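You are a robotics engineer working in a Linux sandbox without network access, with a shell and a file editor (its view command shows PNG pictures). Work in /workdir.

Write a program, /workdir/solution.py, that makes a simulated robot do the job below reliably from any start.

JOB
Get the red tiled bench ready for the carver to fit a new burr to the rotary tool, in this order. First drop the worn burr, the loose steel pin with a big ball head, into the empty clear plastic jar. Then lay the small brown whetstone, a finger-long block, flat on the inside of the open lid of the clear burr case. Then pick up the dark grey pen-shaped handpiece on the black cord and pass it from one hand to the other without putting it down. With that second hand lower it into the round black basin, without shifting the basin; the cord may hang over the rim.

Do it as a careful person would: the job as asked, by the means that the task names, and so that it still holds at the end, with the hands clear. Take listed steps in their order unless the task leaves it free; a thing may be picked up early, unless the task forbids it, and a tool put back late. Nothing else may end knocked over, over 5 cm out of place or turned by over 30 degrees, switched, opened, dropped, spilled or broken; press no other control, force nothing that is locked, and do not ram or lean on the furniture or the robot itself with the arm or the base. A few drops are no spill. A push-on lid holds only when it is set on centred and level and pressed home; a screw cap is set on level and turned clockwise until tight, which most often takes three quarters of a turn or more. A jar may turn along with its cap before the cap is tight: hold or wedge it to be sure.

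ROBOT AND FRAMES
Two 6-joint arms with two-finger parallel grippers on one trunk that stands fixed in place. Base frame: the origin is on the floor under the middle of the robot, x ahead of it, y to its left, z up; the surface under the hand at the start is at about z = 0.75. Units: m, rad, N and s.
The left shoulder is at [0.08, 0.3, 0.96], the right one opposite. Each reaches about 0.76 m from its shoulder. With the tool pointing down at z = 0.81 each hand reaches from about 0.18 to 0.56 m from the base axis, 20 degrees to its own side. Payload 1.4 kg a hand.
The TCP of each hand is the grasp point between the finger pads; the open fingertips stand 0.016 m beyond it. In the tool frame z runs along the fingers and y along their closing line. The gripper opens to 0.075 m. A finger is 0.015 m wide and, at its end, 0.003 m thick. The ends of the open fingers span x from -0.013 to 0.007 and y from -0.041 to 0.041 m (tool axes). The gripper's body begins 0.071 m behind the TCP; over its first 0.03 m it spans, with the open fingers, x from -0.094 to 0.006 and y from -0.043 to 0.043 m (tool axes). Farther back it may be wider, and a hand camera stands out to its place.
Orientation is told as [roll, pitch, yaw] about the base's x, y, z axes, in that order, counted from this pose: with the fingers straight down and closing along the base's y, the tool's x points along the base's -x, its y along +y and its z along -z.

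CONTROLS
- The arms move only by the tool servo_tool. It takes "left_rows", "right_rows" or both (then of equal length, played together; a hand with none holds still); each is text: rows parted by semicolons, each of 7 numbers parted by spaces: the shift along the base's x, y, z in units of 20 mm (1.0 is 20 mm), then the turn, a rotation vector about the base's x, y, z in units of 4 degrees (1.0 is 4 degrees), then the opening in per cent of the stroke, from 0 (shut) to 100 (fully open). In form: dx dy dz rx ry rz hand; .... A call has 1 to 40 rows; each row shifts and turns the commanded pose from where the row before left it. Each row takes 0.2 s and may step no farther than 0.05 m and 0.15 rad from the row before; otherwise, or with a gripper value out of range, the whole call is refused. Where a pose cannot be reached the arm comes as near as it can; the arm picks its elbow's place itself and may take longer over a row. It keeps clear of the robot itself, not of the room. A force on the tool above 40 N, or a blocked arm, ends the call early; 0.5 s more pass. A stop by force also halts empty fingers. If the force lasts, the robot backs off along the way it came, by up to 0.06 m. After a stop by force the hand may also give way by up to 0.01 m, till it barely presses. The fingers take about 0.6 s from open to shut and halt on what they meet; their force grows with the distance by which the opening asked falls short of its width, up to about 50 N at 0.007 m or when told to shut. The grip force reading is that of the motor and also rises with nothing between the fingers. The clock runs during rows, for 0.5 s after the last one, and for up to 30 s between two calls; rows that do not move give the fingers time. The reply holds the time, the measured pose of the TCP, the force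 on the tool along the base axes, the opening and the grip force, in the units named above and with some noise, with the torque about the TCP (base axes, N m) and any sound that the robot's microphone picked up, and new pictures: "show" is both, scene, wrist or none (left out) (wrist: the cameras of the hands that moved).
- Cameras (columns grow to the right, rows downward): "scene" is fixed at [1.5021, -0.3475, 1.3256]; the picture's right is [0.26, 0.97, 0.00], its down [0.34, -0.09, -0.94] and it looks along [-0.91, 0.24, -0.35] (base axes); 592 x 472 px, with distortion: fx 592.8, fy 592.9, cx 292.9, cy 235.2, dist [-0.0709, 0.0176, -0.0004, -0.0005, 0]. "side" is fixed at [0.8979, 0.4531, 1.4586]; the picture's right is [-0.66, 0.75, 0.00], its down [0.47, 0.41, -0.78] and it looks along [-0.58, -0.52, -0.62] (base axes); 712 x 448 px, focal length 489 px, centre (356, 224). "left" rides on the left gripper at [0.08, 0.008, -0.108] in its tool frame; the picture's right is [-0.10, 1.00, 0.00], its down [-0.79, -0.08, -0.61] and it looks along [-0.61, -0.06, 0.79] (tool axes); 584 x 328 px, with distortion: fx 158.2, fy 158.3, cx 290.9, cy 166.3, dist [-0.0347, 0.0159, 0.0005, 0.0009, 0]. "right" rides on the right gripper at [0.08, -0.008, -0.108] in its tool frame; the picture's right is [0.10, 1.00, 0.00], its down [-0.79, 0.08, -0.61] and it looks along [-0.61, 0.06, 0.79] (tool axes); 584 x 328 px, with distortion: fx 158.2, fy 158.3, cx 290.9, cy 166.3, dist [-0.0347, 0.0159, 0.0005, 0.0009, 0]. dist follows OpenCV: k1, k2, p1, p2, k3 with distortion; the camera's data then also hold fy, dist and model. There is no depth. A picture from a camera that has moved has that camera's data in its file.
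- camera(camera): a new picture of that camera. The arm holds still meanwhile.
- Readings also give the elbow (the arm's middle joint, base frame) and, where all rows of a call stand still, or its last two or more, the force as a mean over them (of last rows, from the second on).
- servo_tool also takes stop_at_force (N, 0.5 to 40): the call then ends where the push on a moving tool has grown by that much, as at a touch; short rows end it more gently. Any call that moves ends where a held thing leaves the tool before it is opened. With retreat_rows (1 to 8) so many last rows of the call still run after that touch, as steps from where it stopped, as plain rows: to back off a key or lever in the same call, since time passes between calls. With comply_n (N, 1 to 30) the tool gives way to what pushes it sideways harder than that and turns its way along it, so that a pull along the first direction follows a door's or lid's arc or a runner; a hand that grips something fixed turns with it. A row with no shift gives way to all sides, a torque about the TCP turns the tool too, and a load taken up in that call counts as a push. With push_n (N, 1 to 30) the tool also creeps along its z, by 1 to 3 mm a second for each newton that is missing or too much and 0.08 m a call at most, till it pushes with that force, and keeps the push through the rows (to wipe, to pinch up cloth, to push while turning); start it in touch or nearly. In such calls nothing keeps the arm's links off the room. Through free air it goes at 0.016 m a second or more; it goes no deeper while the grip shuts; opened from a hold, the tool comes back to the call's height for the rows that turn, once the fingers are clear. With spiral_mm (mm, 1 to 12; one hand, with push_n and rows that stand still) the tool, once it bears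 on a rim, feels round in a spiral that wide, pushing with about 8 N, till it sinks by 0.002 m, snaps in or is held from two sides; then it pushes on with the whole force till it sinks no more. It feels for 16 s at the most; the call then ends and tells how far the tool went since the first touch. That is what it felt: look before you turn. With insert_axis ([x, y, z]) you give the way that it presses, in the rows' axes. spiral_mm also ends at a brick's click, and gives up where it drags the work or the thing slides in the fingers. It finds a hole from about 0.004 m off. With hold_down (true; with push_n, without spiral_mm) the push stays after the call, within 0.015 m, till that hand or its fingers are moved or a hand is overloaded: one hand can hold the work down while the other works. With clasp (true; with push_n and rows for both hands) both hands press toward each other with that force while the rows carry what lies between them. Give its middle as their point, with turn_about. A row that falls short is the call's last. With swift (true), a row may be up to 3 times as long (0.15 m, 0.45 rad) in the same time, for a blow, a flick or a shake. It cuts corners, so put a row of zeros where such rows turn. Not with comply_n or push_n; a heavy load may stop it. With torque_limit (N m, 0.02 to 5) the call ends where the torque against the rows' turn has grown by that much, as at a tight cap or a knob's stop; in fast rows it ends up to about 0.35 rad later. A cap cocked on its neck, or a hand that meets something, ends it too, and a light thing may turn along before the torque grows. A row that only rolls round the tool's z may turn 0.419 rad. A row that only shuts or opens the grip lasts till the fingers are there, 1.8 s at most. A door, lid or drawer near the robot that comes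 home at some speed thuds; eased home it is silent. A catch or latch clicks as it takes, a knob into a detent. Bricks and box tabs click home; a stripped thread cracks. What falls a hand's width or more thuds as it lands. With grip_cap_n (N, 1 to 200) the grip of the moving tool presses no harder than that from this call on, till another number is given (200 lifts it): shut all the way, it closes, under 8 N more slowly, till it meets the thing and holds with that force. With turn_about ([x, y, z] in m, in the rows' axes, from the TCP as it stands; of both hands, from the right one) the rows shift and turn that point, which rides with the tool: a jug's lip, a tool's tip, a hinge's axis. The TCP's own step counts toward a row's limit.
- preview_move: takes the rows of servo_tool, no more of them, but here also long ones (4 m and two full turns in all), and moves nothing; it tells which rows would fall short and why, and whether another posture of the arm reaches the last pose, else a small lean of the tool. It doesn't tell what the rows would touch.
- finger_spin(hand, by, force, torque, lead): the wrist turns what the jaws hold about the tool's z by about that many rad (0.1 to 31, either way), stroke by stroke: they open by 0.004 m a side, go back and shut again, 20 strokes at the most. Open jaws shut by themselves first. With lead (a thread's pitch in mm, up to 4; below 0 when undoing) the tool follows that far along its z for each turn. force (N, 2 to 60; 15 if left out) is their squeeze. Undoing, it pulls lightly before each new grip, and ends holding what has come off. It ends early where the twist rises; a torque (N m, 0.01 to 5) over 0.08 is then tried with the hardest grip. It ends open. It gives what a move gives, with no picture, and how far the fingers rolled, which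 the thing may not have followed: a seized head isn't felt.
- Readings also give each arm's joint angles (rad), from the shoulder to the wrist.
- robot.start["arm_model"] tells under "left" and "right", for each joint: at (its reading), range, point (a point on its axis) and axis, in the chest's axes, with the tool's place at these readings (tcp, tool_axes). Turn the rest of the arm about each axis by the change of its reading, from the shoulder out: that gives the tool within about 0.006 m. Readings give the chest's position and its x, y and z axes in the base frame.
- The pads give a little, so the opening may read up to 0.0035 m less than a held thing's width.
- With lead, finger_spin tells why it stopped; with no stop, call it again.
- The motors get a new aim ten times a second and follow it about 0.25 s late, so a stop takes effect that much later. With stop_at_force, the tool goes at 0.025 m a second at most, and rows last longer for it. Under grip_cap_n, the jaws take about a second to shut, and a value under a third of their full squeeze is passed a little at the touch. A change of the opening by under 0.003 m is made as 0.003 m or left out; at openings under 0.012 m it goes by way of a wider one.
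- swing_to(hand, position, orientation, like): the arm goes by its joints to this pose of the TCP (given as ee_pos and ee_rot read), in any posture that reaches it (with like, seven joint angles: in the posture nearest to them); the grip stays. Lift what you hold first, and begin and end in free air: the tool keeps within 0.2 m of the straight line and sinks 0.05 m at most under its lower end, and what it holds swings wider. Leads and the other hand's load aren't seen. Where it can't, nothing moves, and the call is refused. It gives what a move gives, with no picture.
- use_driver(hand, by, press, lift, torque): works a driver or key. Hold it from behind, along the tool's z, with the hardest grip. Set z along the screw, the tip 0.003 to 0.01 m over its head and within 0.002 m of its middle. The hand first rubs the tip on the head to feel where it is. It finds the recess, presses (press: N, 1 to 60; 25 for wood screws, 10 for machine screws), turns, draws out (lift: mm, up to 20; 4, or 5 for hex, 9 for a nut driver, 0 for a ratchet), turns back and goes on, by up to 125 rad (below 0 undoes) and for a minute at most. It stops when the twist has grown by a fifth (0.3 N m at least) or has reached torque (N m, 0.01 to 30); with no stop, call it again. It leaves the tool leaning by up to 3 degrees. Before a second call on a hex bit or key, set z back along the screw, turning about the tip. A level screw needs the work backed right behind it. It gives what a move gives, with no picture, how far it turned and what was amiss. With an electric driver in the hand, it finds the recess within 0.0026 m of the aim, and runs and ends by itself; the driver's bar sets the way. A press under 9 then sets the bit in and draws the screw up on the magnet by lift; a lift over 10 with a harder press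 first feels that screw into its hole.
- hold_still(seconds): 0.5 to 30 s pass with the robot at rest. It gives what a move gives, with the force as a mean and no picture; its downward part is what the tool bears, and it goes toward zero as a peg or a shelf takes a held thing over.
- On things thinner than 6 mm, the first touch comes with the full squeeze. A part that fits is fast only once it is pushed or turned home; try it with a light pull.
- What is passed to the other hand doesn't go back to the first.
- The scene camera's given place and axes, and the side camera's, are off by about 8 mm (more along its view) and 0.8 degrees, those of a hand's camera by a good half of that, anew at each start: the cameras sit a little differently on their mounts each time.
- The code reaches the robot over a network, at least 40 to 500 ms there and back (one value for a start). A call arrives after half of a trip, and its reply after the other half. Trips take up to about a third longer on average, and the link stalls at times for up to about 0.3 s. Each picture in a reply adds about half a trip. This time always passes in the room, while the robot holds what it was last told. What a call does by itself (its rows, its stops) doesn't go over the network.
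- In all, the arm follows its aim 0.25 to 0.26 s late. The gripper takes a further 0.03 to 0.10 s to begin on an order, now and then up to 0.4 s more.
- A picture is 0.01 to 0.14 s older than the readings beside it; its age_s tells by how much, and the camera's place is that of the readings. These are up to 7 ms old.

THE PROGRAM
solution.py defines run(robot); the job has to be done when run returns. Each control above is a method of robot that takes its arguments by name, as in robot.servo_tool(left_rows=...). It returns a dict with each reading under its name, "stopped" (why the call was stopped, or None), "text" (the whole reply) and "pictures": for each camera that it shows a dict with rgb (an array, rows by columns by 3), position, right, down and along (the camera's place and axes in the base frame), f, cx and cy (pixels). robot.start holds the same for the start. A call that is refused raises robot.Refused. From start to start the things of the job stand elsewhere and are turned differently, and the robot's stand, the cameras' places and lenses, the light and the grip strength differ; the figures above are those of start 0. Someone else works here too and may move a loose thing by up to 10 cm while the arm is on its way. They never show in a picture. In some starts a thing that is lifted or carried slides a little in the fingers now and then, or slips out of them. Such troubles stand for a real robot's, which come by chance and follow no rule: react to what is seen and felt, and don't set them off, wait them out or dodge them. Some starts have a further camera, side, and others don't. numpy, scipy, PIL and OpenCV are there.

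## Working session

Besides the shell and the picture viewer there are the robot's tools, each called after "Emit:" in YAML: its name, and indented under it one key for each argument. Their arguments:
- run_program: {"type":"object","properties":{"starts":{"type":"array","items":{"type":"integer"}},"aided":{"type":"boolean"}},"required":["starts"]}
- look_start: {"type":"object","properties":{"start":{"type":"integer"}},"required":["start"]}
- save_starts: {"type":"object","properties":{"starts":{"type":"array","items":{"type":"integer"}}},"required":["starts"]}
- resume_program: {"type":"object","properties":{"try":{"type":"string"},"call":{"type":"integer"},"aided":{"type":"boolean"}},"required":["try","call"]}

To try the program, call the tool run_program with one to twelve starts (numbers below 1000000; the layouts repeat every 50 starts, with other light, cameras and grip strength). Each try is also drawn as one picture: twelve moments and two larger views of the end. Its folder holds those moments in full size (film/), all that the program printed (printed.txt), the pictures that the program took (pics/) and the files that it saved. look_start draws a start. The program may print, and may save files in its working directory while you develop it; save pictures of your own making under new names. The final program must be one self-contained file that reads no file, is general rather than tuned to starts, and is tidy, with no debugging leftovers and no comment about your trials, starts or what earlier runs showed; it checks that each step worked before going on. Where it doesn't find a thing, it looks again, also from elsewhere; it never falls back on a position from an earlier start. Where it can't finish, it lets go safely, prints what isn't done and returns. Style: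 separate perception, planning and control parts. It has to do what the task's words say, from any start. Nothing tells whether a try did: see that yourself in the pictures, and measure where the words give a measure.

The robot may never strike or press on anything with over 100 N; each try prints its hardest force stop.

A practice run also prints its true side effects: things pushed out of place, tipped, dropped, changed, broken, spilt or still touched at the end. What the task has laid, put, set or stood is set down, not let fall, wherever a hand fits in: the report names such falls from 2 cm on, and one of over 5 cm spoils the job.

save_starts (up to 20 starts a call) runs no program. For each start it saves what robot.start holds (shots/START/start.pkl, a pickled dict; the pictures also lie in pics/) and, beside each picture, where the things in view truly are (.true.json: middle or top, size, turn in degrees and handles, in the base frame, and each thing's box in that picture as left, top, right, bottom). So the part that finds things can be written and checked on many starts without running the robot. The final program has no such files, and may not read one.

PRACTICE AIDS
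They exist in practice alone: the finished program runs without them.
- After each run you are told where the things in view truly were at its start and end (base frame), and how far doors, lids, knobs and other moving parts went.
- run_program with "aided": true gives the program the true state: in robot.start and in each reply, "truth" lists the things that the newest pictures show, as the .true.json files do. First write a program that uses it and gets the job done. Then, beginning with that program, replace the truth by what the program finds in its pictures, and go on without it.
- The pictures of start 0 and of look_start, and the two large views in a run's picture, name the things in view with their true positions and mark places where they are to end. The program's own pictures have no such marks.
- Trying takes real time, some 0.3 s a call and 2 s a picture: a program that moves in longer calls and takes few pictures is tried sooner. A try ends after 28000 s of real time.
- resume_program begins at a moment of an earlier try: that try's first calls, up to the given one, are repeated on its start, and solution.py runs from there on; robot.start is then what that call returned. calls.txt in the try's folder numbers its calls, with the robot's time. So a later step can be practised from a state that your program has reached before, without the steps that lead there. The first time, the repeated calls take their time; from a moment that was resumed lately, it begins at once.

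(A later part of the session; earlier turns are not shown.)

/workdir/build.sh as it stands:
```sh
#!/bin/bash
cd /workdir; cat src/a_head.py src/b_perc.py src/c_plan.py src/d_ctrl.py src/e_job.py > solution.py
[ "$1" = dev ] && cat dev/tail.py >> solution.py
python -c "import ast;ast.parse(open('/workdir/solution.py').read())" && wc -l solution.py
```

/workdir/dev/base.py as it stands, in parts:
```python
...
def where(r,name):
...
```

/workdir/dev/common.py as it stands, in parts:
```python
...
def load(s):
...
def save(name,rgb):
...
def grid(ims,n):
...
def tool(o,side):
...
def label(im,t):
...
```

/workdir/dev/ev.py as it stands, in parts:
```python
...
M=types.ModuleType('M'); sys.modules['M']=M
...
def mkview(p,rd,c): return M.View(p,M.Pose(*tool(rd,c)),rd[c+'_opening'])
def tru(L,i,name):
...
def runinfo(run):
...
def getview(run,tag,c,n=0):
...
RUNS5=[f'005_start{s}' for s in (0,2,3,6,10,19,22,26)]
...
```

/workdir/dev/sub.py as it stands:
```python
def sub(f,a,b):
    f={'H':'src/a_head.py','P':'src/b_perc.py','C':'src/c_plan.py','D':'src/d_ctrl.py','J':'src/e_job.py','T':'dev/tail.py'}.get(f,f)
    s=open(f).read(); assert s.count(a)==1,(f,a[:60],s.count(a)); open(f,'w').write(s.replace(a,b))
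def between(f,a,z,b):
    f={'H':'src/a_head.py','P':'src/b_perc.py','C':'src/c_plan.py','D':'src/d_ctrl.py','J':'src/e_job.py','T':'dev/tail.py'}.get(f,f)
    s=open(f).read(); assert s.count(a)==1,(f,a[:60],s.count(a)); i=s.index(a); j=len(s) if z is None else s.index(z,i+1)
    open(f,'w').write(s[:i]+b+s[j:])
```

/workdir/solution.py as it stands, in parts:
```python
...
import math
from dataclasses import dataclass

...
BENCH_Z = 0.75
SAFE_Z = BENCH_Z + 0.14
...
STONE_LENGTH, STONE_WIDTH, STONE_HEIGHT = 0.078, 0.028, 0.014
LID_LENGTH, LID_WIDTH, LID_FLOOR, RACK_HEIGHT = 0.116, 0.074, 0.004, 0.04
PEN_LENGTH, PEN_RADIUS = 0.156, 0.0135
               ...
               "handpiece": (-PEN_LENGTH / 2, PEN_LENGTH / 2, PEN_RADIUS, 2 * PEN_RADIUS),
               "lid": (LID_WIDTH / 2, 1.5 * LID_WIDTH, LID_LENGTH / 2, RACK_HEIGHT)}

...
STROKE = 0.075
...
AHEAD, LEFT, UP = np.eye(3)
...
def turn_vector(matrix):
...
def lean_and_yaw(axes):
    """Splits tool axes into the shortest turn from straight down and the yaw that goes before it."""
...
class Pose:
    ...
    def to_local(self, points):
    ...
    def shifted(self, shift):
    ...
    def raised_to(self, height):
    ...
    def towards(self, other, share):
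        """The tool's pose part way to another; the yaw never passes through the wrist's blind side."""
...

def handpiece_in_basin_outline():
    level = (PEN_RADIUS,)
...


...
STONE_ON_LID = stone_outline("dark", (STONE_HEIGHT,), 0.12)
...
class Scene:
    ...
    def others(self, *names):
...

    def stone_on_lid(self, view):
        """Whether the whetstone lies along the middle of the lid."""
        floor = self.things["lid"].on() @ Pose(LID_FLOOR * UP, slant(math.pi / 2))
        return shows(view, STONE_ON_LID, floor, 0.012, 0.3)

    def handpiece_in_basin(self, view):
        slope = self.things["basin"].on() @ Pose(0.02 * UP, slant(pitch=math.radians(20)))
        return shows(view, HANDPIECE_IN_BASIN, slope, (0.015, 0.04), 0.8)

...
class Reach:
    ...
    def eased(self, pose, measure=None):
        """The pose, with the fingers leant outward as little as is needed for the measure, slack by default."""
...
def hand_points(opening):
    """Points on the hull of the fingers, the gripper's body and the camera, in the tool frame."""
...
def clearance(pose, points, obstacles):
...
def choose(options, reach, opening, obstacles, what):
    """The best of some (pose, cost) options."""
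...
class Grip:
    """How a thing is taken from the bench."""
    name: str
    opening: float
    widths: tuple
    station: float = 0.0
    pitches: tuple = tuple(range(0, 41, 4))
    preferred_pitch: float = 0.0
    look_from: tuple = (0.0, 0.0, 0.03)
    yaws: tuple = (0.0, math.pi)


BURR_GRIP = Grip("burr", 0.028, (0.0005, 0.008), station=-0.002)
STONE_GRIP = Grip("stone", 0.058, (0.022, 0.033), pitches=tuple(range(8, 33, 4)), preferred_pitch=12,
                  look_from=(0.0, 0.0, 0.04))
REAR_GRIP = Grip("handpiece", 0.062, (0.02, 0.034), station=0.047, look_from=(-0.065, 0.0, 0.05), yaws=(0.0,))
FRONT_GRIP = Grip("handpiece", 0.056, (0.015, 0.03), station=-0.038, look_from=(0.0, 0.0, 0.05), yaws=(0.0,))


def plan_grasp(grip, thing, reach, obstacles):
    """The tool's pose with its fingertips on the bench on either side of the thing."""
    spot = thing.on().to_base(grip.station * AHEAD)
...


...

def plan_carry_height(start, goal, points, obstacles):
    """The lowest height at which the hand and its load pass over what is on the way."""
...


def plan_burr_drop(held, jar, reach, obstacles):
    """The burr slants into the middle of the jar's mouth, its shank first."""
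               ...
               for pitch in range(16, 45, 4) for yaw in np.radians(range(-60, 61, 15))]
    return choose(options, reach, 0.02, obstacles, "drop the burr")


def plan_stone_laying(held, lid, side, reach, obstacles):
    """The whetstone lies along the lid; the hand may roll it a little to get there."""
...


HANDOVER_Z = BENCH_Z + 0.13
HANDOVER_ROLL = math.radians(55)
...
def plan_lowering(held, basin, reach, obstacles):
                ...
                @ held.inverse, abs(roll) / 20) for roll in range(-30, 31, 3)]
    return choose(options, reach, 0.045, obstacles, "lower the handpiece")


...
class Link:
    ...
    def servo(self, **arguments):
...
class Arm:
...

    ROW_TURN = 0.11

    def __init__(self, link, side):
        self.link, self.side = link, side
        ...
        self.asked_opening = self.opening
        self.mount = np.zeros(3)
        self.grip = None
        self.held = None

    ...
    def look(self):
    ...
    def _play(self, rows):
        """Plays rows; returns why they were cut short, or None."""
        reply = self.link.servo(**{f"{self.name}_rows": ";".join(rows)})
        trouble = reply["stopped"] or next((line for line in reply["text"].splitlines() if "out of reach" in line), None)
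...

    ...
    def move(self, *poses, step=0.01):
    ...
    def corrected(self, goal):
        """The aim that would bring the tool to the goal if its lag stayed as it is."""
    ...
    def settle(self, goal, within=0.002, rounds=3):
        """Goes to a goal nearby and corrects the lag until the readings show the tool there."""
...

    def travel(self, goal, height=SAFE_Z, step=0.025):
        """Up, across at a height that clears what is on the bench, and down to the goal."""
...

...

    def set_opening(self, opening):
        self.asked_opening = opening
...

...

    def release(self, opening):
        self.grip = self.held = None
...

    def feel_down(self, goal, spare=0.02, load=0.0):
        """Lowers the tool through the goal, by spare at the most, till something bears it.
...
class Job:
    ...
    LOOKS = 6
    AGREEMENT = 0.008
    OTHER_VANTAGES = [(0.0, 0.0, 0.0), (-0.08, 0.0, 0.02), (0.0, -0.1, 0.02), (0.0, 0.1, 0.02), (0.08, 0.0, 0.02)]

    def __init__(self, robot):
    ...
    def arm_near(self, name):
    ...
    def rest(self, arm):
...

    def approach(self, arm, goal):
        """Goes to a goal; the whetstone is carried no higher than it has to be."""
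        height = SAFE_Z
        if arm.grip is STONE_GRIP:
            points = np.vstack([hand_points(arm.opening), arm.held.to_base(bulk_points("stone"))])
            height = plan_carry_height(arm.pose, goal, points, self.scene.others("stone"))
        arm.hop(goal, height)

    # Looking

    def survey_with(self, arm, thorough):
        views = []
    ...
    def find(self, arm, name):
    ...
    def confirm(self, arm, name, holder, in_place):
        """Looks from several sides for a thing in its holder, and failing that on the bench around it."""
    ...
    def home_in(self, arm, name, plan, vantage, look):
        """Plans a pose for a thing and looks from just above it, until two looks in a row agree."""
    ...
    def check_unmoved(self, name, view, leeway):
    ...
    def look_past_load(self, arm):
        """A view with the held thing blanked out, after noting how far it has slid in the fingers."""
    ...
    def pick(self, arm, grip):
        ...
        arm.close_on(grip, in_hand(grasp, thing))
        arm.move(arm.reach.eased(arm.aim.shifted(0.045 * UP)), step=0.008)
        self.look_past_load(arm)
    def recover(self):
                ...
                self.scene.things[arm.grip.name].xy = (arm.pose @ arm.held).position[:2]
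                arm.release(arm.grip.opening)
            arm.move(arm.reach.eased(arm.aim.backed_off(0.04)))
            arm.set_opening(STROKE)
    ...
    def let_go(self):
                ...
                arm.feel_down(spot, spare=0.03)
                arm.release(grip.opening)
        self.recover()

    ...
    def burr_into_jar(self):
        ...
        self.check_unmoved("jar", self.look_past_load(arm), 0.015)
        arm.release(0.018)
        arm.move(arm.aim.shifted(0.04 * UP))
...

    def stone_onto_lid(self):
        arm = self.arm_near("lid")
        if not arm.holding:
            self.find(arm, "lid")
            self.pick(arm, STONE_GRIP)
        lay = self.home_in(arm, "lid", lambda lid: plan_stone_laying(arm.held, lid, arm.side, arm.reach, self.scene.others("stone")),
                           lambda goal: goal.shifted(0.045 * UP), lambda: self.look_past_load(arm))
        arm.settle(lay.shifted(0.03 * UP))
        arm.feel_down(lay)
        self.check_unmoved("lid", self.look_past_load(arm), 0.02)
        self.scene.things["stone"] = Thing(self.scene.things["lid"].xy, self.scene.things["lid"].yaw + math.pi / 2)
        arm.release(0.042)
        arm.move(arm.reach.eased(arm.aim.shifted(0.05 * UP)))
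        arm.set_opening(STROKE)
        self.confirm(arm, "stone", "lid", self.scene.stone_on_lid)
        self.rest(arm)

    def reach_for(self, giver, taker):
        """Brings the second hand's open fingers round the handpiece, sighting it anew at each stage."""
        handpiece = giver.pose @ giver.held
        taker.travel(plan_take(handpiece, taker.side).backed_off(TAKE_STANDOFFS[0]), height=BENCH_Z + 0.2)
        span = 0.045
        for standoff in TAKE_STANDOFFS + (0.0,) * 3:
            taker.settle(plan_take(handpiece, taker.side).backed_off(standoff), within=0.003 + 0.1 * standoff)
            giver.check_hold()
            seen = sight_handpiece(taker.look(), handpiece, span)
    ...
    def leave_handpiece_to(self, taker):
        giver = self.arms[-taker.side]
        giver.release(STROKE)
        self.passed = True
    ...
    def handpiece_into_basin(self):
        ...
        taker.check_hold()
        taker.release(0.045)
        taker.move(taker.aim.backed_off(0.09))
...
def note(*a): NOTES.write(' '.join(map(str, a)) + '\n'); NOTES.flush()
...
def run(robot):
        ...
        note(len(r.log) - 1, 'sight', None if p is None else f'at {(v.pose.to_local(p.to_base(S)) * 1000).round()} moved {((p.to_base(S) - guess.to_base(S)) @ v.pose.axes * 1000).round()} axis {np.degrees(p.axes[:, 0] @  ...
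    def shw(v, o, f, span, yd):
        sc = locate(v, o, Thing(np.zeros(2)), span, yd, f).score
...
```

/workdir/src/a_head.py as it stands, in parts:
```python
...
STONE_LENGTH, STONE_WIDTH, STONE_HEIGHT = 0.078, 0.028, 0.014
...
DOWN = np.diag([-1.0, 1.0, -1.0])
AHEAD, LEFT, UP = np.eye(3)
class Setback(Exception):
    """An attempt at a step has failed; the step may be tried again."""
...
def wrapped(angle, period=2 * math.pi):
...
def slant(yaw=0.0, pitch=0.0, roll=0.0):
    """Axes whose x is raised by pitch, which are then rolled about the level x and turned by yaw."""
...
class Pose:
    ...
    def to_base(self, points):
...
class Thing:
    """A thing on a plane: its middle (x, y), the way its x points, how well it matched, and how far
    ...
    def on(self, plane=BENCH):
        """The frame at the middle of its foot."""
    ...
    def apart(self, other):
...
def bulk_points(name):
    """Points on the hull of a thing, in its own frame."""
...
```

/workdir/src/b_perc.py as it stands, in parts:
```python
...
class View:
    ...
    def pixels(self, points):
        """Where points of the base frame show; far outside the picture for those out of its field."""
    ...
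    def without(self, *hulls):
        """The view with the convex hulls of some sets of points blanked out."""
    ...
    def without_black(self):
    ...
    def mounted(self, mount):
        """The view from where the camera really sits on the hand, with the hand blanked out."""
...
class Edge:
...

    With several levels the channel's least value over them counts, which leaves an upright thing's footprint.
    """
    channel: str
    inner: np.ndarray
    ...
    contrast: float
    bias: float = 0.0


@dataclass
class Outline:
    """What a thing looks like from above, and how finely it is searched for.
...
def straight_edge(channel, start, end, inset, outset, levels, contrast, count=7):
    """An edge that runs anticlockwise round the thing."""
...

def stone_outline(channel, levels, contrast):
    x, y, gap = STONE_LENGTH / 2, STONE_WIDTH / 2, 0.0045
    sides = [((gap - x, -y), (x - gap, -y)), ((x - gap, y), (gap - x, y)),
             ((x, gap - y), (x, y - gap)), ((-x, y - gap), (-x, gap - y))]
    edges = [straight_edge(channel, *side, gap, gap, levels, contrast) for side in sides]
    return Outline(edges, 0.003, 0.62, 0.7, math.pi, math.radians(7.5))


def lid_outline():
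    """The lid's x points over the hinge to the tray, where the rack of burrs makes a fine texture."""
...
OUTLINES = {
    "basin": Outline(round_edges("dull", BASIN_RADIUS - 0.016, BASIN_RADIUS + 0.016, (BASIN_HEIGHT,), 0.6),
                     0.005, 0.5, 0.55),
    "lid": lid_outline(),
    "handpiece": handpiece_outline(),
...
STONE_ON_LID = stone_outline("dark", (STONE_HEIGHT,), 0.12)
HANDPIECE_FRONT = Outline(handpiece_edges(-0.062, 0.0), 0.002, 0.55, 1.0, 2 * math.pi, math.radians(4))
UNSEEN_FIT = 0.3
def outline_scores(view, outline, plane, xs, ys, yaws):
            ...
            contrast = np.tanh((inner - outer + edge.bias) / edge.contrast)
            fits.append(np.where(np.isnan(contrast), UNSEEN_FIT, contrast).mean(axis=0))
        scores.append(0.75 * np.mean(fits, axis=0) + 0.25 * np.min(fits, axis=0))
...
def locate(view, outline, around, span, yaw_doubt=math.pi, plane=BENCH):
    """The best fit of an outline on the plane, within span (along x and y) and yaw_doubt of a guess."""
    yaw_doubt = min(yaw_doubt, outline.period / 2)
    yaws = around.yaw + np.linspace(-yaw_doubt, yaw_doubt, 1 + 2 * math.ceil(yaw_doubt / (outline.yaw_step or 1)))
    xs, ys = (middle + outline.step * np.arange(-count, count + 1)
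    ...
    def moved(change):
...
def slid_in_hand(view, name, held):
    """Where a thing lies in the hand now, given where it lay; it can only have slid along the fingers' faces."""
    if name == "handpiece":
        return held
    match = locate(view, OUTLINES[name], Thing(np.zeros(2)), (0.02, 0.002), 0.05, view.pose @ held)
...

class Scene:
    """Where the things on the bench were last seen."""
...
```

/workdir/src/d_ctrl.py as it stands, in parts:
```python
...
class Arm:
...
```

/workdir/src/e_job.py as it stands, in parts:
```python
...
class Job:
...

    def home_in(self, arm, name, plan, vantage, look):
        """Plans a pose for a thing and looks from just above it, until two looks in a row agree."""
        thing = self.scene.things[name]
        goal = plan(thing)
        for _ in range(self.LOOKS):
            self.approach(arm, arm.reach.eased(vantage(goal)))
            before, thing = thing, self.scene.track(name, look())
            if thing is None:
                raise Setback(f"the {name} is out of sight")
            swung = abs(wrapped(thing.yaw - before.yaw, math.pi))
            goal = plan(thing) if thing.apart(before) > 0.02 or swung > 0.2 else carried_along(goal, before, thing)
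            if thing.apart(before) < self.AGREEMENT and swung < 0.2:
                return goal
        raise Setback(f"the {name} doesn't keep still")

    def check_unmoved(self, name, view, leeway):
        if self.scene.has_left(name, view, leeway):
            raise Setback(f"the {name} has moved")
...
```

View /tmp/a.png

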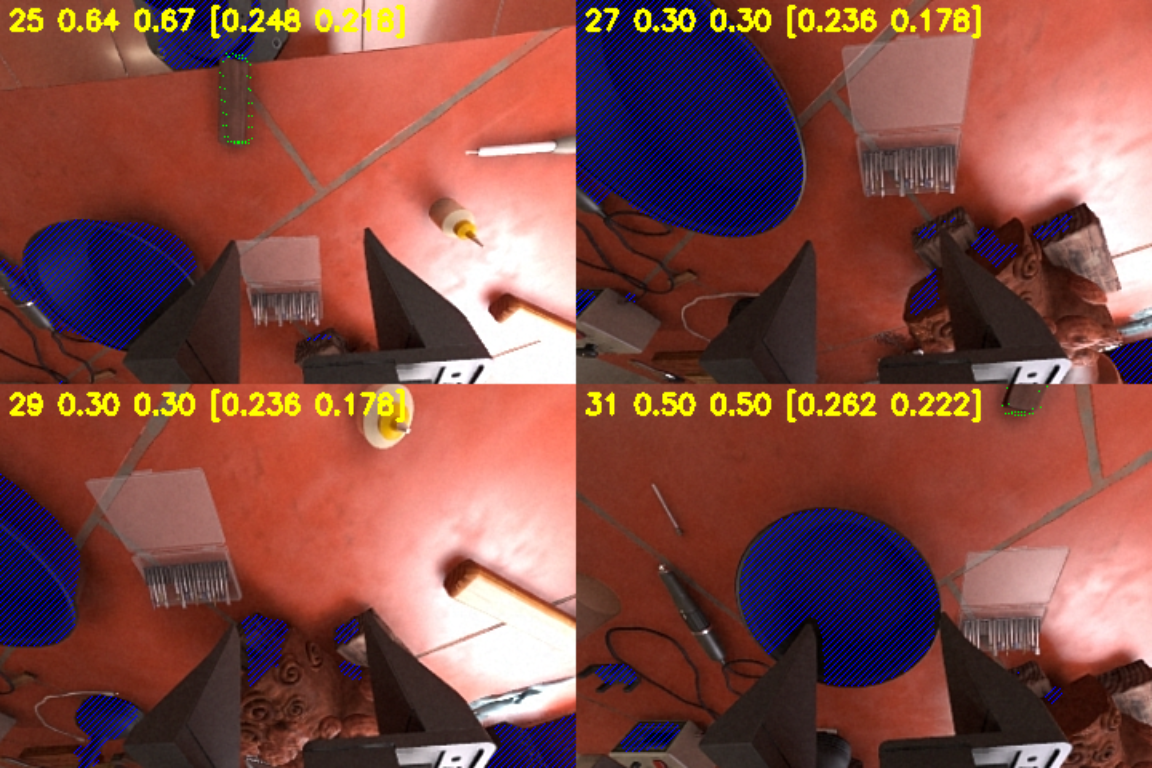

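```bash
cd /workdir && python - <<'E'
import sys; sys.path.insert(0,'dev')
from sub import *
sub('P','''    With several levels the channel's least value over them counts, which leaves an upright thing's footprint.
''','''    With several levels the channel's least value over them counts, which leaves an upright thing's footprint.
    A stretch that doesn't always show has a least_fit.
''')
sub('P','''    bias: float = 0.0
''','''    bias: float = 0.0
    least_fit: float = -1.0
''')
sub('P','''def stone_outline(channel, levels, contrast):
''','''def stone_outline(channel, levels, contrast):
    """The end toward the robot may lie at the bench's edge and merge with the floor."""
''')
sub('P','''for side in sides]
    return Outline(edges, 0.003, 0.62, 0.7,''','''for side in sides]
    edges[-1].least_fit = 0.55
    return Outline(edges, 0.003, 0.62, 0.7,''')
sub('P','fits.append(np.where(np.isnan(contrast), UNSEEN_FIT, contrast).mean(axis=0))','fits.append(np.maximum(np.nan_to_num(contrast, nan=UNSEEN_FIT).mean(axis=0), edge.least_fit))')
sub('P','''    yaw_doubt = min(yaw_doubt, outline.period / 2)
    yaws = around.yaw + np.linspace''','''    yaw, yaw_doubt = (around.yaw, yaw_doubt) if yaw_doubt < outline.period / 2 else (0.0, outline.period / 2)
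    yaws = yaw + np.linspace''')
E
cat > /tmp/a.py <<'E'
import sys; sys.path.insert(0,'dev')
from ev import *
runs=RUNS5+['008_start50','008_start56']+[f'009_start{s}' for s in (1,5,7,8,9)]+[f'010_start{s}' for s in (4,11,12,13,14,15)]
for run in runs:
    S,L,mt=runinfo(run)
    out=[]
    sc=M.Scene()
    for nm in('lid','bottle','jar','handpiece'):
        t=tru(L,0,nm)
        if t: sc.things[nm]=M.Thing(t[0][:2],t[1])
    c,yaw=tru(L,0,'stone')
    for i,t,cc,p,rd,_ in [x for x in S if x[2]=='left'][:2]:
        v=mkview(p,rd,cc).mounted(mt[cc]).without_black()
        a=sc._match('stone',v,M.Thing(c[:2],yaw),0.03,4)
        v2=v.without(a.on().to_base(M.bulk_points('stone')*1.1))
        v2=v2.without(M.Thing(c[:2],yaw).on().to_base(M.bulk_points('stone')))
        b=sc._match('stone',v2,M.Thing(np.array([0.40,0.26])),(0.17,0.26),math.pi)
        out.append(f'T {a.score:.2f} F {b.score:.2f} {b.xy.round(2)}')
    print(run,' | '.join(out))
E
python /tmp/a.py
```

```text
005_start0 T 0.96 F 0.62 [0.38 0.51] | T 0.35 F 0.53 [0.5 0.1]
005_start2 T 0.98 F 0.69 [0.33 0.51] | T 0.35 F 0.53 [0.47 0.1 ]
005_start3 T 0.85 F 0.52 [0.56 0.15] | T 0.58 F 0.53 [0.48 0.51]
005_start6 T 0.90 F 0.56 [0.35 0.44] | T 0.35 F 0.54 [0.45 0.09]
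005_start10 T 0.74 F 0.59 [ 0.45 -0.  ] | T 0.35 F 0.53 [0.47 0.  ]
005_start19 T 0.99 F 0.56 [0.26 0.17] | T 0.68 F 0.57 [0.44 0.33]
005_start22 T 0.96 F 0.59 [ 0.51 -0.  ] | T 0.35 F 0.51 [0.57 0.21]
005_start26 T 0.90 F 0.54 [0.26 0.27] | T 0.36 F 0.52 [0.4  0.28]
008_start50 T 0.98 F 0.55 [0.37 0.51] | T 0.35 F 0.55 [0.38 0.29]
008_start56 T 0.98 F 0.62 [0.29 0.49] | T 0.35 F 0.54 [0.44 0.09]
009_start1 T 0.99 F 0.59 [0.23 0.24] | T 0.50 F 0.51 [0.59 0.14]
009_start5 T 0.98 F 0.56 [0.27 0.2 ] | T 0.56 F 0.51 [0.56 0.17]
009_start7 T 0.59 F 0.66 [0.31 0.32] | T 0.80 F 0.50 [0.55 0.16]
009_start8 T 0.92 F 0.57 [0.23 0.22] | T 0.35 F 0.51 [0.55 0.12]
009_start9 T 0.52 F 0.66 [0.3  0.39] | T 0.89 F 0.53 [0.42 0.36]
010_start4 T 0.77 F 0.54 [0.28 0.3 ] | T 0.35 F 0.52 [0.57 0.14]
010_start11 T 0.88 F 0.52 [0.29 0.52] | T 0.40 F 0.52 [0.52 0.14]
010_start12 T 0.98 F 0.53 [0.24 0.22] | T 0.65 F 0.52 [0.57 0.14]
010_start13 T 0.99 F 0.53 [0.35 0.37] | T 0.35 F 0.55 [0.48 0.17]
010_start14 T 0.77 F 0.60 [0.32 0.52] | T 0.35 F 0.57 [0.43 0.19]
010_start15 T 0.86 F 0.56 [0.23 0.23] | T 0.68 F 0.51 [0.57 0.14]
```

```bash
cd /workdir && grep "slid stone" runs/010_start13/notes.txt; cat > /tmp/a.py <<'E'
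import sys; sys.path.insert(0,'dev')
from ev import *
import re
ims=[]
for run,calls in (('010_start7',[71,131]),('010_start15',[68,97]),('010_start13',None),('010_start4',[73])):
    N=[l for l in open(f'runs/{run}/notes.txt') if 'slid stone' in l]
    if calls is None: calls=[int(l.split()[0]) for l in N][:3]
    for i in calls:
        l=[l for l in N if l.startswith(f'{i} ')][0]
        pos=np.array([float(x) for x in re.search(r'\[(.*?)\]',l).group(1).split()])/1000
        v,L,_=getview(run,i,'left')
        rd=L[i][1]['reading']; pitch=-rd['left_ee_rot'][1]
        held=M.Pose(pos,M.DOWN@M.slant(pitch=-pitch))
        im=cv2.resize(v.picture['rgb'][40:220,210:390],None,fx=2,fy=2,interpolation=cv2.INTER_CUBIC)
        for z in(0,.014):
            P=v.pixels((v.pose@held).to_base(np.array([(-.039,-.014,z),(.039,-.014,z),(.039,.014,z),(-.039,.014,z)])))
            cv2.polylines(im,[((P-(210,40))*2).round().astype(np.int32)],True,(0,255,0),1)
        ims.append(label(im,run[4:]+' '+' '.join(l.split()[0:1]+l.split()[-3:-2])))
save('/tmp/a.png',grid(ims,4))
E
python /tmp/a.py
```

```text
67 slid stone [ 5. -0. 15.] by -5.1 op 0.0269
69 slid stone [ 2. -0. 15.] by 2.5 op 0.0269
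76 slid stone [ 5. -0. 14.] by -3.0 op 0.0269
```

View /tmp/a.png

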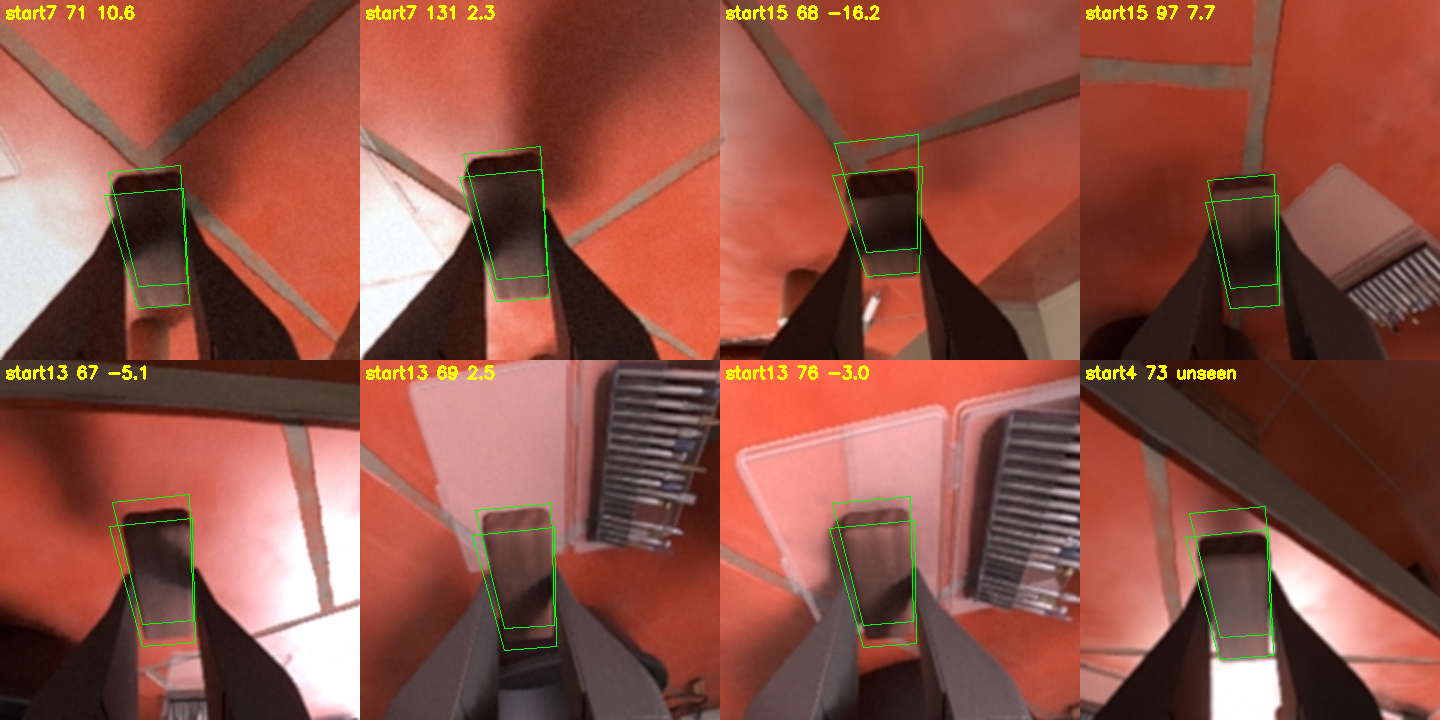

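```bash
cd /workdir && python - <<'E'
import sys; sys.path.insert(0,'dev')
from sub import *
sub('P','return Outline(edges, 0.003, 0.62, 0.7, math.pi, math.radians(7.5))','return Outline(edges, 0.003, 0.66, 0.72, math.pi, math.radians(7.5))')
sub('P','''def lid_outline():''','''def held_stone_outline():
    """The end toward the camera, which the fingers don't hide."""
    x, y = STONE_LENGTH / 2, STONE_WIDTH / 2 - 0.005
    edges = [straight_edge(channel, (-x, y), (-x, -y), 0.003, 0.003, (0.0,), 0.7) for channel in ("dark", "dull")]
    return Outline(edges, 0.001, 0.4)


def lid_outline():''')
sub('P','''HANDPIECE_FRONT = ''','''HELD_OUTLINES = {"burr": OUTLINES["burr"], "stone": held_stone_outline()}
HANDPIECE_FRONT = ''')
between('P','    if name == "handpiece":\n        return held','class Scene','''    if name not in HELD_OUTLINES:
        return held
    match = locate(view, HELD_OUTLINES[name], Thing(np.zeros(2)), (0.02, 0.001), 0.05, view.pose @ held)
    return held.moved(match.xy[0] * AHEAD) if match.score > 0.5 else held


''')
E
cat > /tmp/a.py <<'E'
import sys; sys.path.insert(0,'dev')
from ev import *
import re
ims=[]
for run in [f'010_start{s}' for s in (7,15,13,4,1,11,12)]+['008_start56','009_start8','009_start9']:
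    N=[l for l in open(f'runs/{run}/notes.txt') if 'slid stone' in l]
    out=[]
    for l in N[:3]:
        i=int(l.split()[0])
        v,L,_=getview(run,i,'left')
        rd=L[i][1]['reading']; pitch=-rd['left_ee_rot'][1]
        held=M.Pose(np.array([0,0,.016]),M.DOWN@M.slant(pitch=-pitch))
        m=M.locate(v,M.HELD_OUTLINES['stone'],M.Thing(np.zeros(2)),(0.02,0.001),0.05,v.pose@held)
        held=M.slid_in_hand(v,'stone',held); out.append(f'{m.xy[0]*1000:.0f} ({m.score:.2f})')
        im=v.picture['rgb'][60:200,230:370].copy()
        for z in(0,):
            P=v.pixels((v.pose@held).to_base(np.array([(-.039,-.014,z),(.039,-.014,z),(.039,.014,z),(-.039,.014,z)])))
            cv2.polylines(im,[((P-(230,60))).round().astype(np.int32)],True,(0,255,0),1)
        ims.append(im)
    print(run,out)
save('/tmp/a.png',cv2.resize(grid(ims,10),None,fx=1.1,fy=1.1))
E
python /tmp/a.py
```

```text
010_start7 ['13 (0.79)', '4 (0.87)', '4 (0.52)']
010_start15 ['0 (0.88)', '7 (0.69)', '7 (0.52)']
010_start13 ['0 (0.96)', '-1 (0.44)', '-2 (0.51)']
010_start4 ['11 (0.88)', '10 (0.41)', '9 (0.32)']
010_start1 ['1 (0.82)', '1 (0.64)', '-1 (0.61)']
010_start11 ['-2 (0.91)', '-2 (0.42)', '-2 (0.42)']
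010_start12 ['4 (0.89)', '4 (0.47)', '2 (0.49)']
008_start56 ['-4 (0.80)', '-3 (0.45)', '-3 (0.43)']
009_start8 ['-1 (0.87)', '-2 (0.23)', '-3 (0.26)']
009_start9 ['15 (0.82)', '15 (0.42)', '15 (0.42)']
```

View /tmp/a.png

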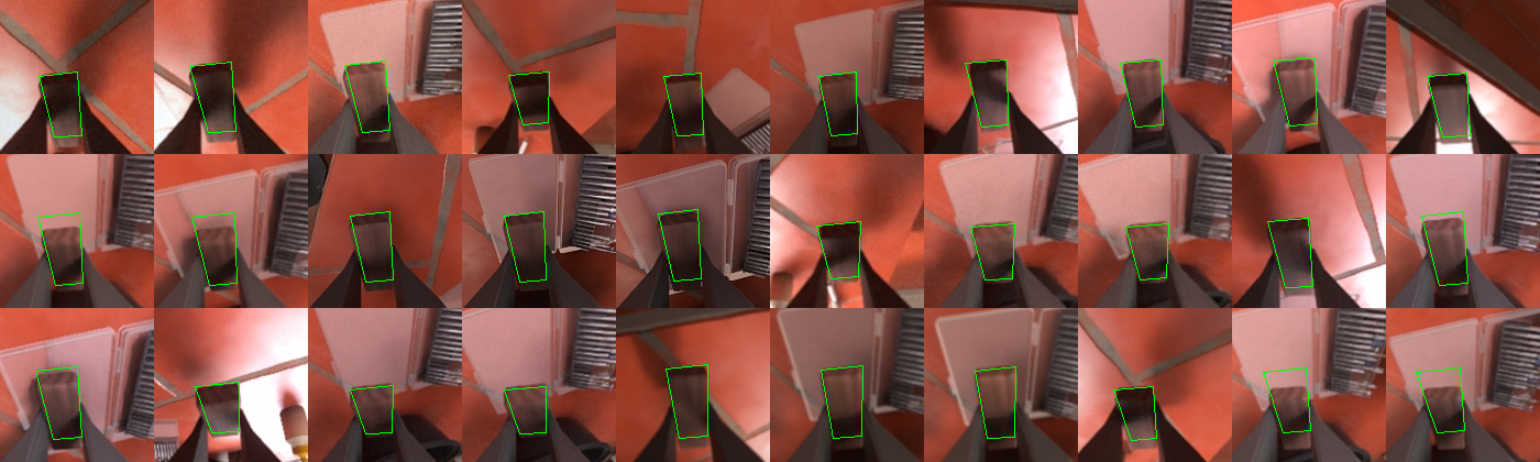

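```bash
cd /workdir && python - <<'E'
import sys; sys.path.insert(0,'dev')
from sub import *
sub('H','from dataclasses import dataclass','from dataclasses import dataclass, replace')
sub('H','"lid": (LID_WIDTH / 2, 1.5 * LID_WIDTH,','"lid": (RACK_START, 1.5 * LID_WIDTH,')
sub('H','LID_LENGTH, LID_WIDTH, LID_FLOOR, RACK_HEIGHT = 0.116, 0.074, 0.004, 0.04','LID_LENGTH, LID_WIDTH, LID_FLOOR, RACK_START, RACK_HEIGHT = 0.116, 0.074, 0.004, 0.055, 0.04')
sub('P','HELD_OUTLINES = {"burr": OUTLINES["burr"],','HELD_OUTLINES = {"burr": replace(OUTLINES["burr"], least_score=0.5),')
sub('P','if match.score > 0.5 else held','if match.score >= HELD_OUTLINES[name].least_score else held')
between('P','    def stone_on_lid','    def handpiece_in_basin','''    def stone_on_lid(self, view):
        """Whether the whetstone shows within the lid's walls."""
        floor = self.things["lid"].on() @ Pose(LID_FLOOR * UP, slant(math.pi / 2))
        stone = locate(view, STONE_ON_LID, Thing(np.zeros(2)), 0.022, 0.8, floor)
        extent = np.abs(floor.to_local(stone.on(floor).to_base(bulk_points("stone")))).max(axis=0)
        return stone.score >= STONE_ON_LID.least_score and (extent[:2] < (LID_LENGTH / 2, LID_WIDTH / 2)).all()

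''')
between('C','def plan_carry_height','def plan_burr_drop','''def plan_low_carry(start, goal, points, obstacles):
    """Poses on the lowest way over the bench that is clear; the hand turns on the way, at its start or at its end."""
    least_room = min(0.025, *[clearance(pose, points, obstacles) - 0.004 for pose in (start, goal)])
    for height in np.arange(BENCH_Z + 0.035, SAFE_Z, 0.015):
        first, last = (pose.raised_to(height) for pose in (start, goal))
        for middle in (first.towards(last, 0.5), Pose(first.position, last.axes), Pose(last.position, first.axes)):
            way = [a.towards(b, share) for a, b in ((first, middle), (middle, last)) for share in np.linspace(0, 1, 9)]
            if all(clearance(pose, points, obstacles) > least_room for pose in way):
                return [first, middle, last, goal]
    return [start.raised_to(SAFE_Z), goal.raised_to(SAFE_Z), goal]


''')
between('C','def plan_stone_laying','HANDOVER_Z =','''def plan_stone_laying(held, tool, lid, reach, obstacles):
    """The whetstone lies along the lid, the way round that takes less turning, and as level as the arm can hold it."""
    middle = lid.on().to_base(LID_FLOOR * UP)
    options = [(Pose(middle, slant(yaw, *np.radians([pitch, roll]))) @ held.inverse,
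                0.5 * abs(yaw - lean_and_yaw(tool.axes)[1]) + (abs(roll) + 3 * pitch) / 10)
               for yaw in (lid.yaw - math.pi / 2, lid.yaw + math.pi / 2)
               for roll in range(-24, 25, 2) for pitch in (0, 4, 8)]
    return choose(options, reach, STONE_GRIP.release, obstacles, "lay the whetstone down")


def beside_lid(lay, lid):
    """Where the whetstone waits over bare bench, while the camera sees the lid past it."""
    return lay.shifted(slant(lid.yaw) @ (-0.08, 0.0, 0.02))


''')
between('C','''    name: str
    opening''','def plan_grasp','''    name: str
    opening: float
    release: float
    widths: tuple
    station: float = 0.0
    pitches: tuple = tuple(range(0, 41, 4))
    preferred_pitch: float = 0.0
    look_from: tuple = (0.0, 0.0, 0.03)
    yaws: tuple = (0.0, math.pi)


BURR_GRIP = Grip("burr", 0.028, 0.018, (0.0005, 0.008), station=-0.002)
STONE_GRIP = Grip("stone", 0.058, 0.04, (0.022, 0.033), pitches=tuple(range(8, 33, 4)), preferred_pitch=12,
                  look_from=(0.0, 0.0, 0.04))
REAR_GRIP = Grip("handpiece", 0.062, STROKE, (0.02, 0.034), station=0.047, look_from=(-0.065, 0.0, 0.05), yaws=(0.0,))
FRONT_GRIP = Grip("handpiece", 0.056, 0.045, (0.015, 0.03), station=-0.038, look_from=(0.0, 0.0, 0.05), yaws=(0.0,))


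''')
sub('C','choose(options, reach, 0.02, obstacles, "drop','choose(options, reach, BURR_GRIP.release, obstacles, "drop')
sub('C','choose(options, reach, 0.045, obstacles, "lower','choose(options, reach, FRONT_GRIP.release, obstacles, "lower')

sub('D','''    ROW_TURN = 0.11
''','''    ROW_TURN = 0.11
    FULL_SQUEEZE = 200
''')
sub('D','''        self.mount = np.zeros(3)
''','''        self.squeeze = self.FULL_SQUEEZE
        self.mount = np.zeros(3)
''')
sub('D','self.link.servo(**{f"{self.name}_rows": ";".join(rows)})','self.link.servo(**{f"{self.name}_rows": ";".join(rows)}, grip_cap_n=self.squeeze)')
between('D','    def travel(','    def set_opening','''    def pass_through(self, poses, step=0.025):
        """Goes through poses in free air, making up for how far the arm sags under a load."""
        sag = max(0.0, self.aim.position[2] - self.pose.position[2]) if self.holding else 0.0
        *way, goal = [pose.shifted(sag * UP) for pose in poses]
        self.move(*map(self.reach.eased, way), goal, step=step)

    def travel(self, goal, height=SAFE_Z):
        """Up, across at a height that clears what is on the bench, and down to the goal."""
        first, last = (pose.raised_to(height) for pose in (self.pose if self.holding else self.aim, goal))
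        self.pass_through([first.towards(last, share) for share in np.linspace(0, 1, 5)] + [goal])

    def is_near(self, goal):
        pose = self.pose
        return (np.linalg.norm((goal.position - pose.position)[:2]) < 0.03
                and np.linalg.norm(turn_vector(goal.axes @ pose.axes.T)) < 0.5)

''')
between('D','    def release(','    def feel_down','''    def release(self):
        opening = self.grip.release
        self.grip = self.held = None
        self.set_opening(opening)
        self.squeeze = self.FULL_SQUEEZE

''')
between('J','    def approach(','    # Looking','''    def approach(self, arm, goal):
        """Goes to a goal; the whetstone, which is heavy and breaks, is carried no higher than it has to be."""
        if arm.is_near(goal):
            arm.move(arm.corrected(goal), step=0.015)
        elif arm.grip is STONE_GRIP:
            points = np.vstack([hand_points(arm.opening), arm.held.to_base(bulk_points("stone"))])
            arm.pass_through(plan_low_carry(arm.pose, goal, points, self.scene.others("stone")), step=0.02)
        else:
            arm.travel(goal)

''')
sub('J','arm.move(arm.reach.eased(arm.aim.shifted(0.045 * UP)), step=0.008)','''arm.move(arm.aim.shifted(0.035 * UP), step=0.008)''')
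sub('J','''                arm.release(arm.grip.opening)
''','''                arm.release()
''')
sub('J','''                arm.release(grip.opening)
''','''                arm.release()
''')
sub('J','arm.release(0.018)','arm.release()')
sub('J','giver.release(STROKE)','giver.release()')
sub('J','taker.release(0.045)','taker.release()')
between('J','    def stone_onto_lid','    def reach_for','''    def stone_onto_lid(self):
        things = self.scene.things
        arm = self.arm_near("lid")
        if not arm.holding:
            self.find(arm, "lid")
            if self.scene.stone_on_lid(arm.look()):
                return self.rest(arm)
            self.pick(arm, STONE_GRIP)
        arm.squeeze = arm.FULL_SQUEEZE
        lay = self.home_in(arm, "lid",
                           lambda lid: plan_stone_laying(arm.held, arm.pose, lid, arm.reach, self.scene.others("stone")),
                           lambda goal: beside_lid(goal, things["lid"]), lambda: self.look_past_load(arm))
        arm.settle(beside_lid(lay, things["lid"]), within=0.005, rounds=1)
        arm.move(arm.corrected(lay.shifted(0.022 * UP)), step=0.015)
        arm.squeeze = self.SEATING_SQUEEZE
        arm.feel_down(lay)
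        self.check_unmoved("lid", self.look_past_load(arm), 0.02)
        things["stone"] = Thing(things["lid"].xy, things["lid"].yaw + math.pi / 2)
        arm.release()
        arm.move(arm.reach.eased(arm.aim.shifted(0.05 * UP)))
        arm.set_opening(STROKE)
        self.confirm(arm, "stone", "lid", self.scene.stone_on_lid)
        self.rest(arm)

''')
sub('J','''    AGREEMENT = 0.008
''','''    AGREEMENT = 0.008
    SEATING_SQUEEZE = 6
''')
sub('T','''    def shw(''','''    sol = Scene.stone_on_lid
    def onlid(s, v):
        floor = s.things["lid"].on() @ Pose(LID_FLOOR * UP, slant(math.pi / 2))
        st = locate(v, STONE_ON_LID, Thing(np.zeros(2)), 0.022, 0.8, floor)
        ok = sol(s, v); note(len(r.log) - 1, 'shows lid', (st.xy * 1000).round(), round(math.degrees(st.yaw)), f'{ok}:{st.score:.2f}'); return ok
    Scene.stone_on_lid = onlid
    def shw(''')
E
./build.sh dev; grep -n "hop\|plan_carry_height" solution.py
```

```text
1418 solution.py
```

```bash
cd /workdir && python - <<'E'
import sys; sys.path.insert(0,'dev')
from sub import *
between('J','    def home_in','    def check_unmoved','''    def home_in(self, arm, name, plan, vantage, look):
        """Plans a pose for a thing and looks from close to it, until two looks in a row agree."""
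        goal = plan(self.scene.things[name])
        for _ in range(self.LOOKS):
            self.approach(arm, arm.reach.eased(vantage(goal)))
            before, thing = self.scene.things[name], self.scene.track(name, look())
            if thing is None:
                self.find(arm, name)
                goal = plan(self.scene.things[name])
                continue
            swung = abs(wrapped(thing.yaw - before.yaw, math.pi))
            goal = plan(thing) if thing.apart(before) > 0.02 or swung > 0.2 else carried_along(goal, before, thing)
            if thing.apart(before) < self.AGREEMENT and swung < 0.2:
                return goal
        raise Setback(f"the looks at the {name} don't agree")

''')
E
./build.sh dev
```

```text
1419 solution.py
```

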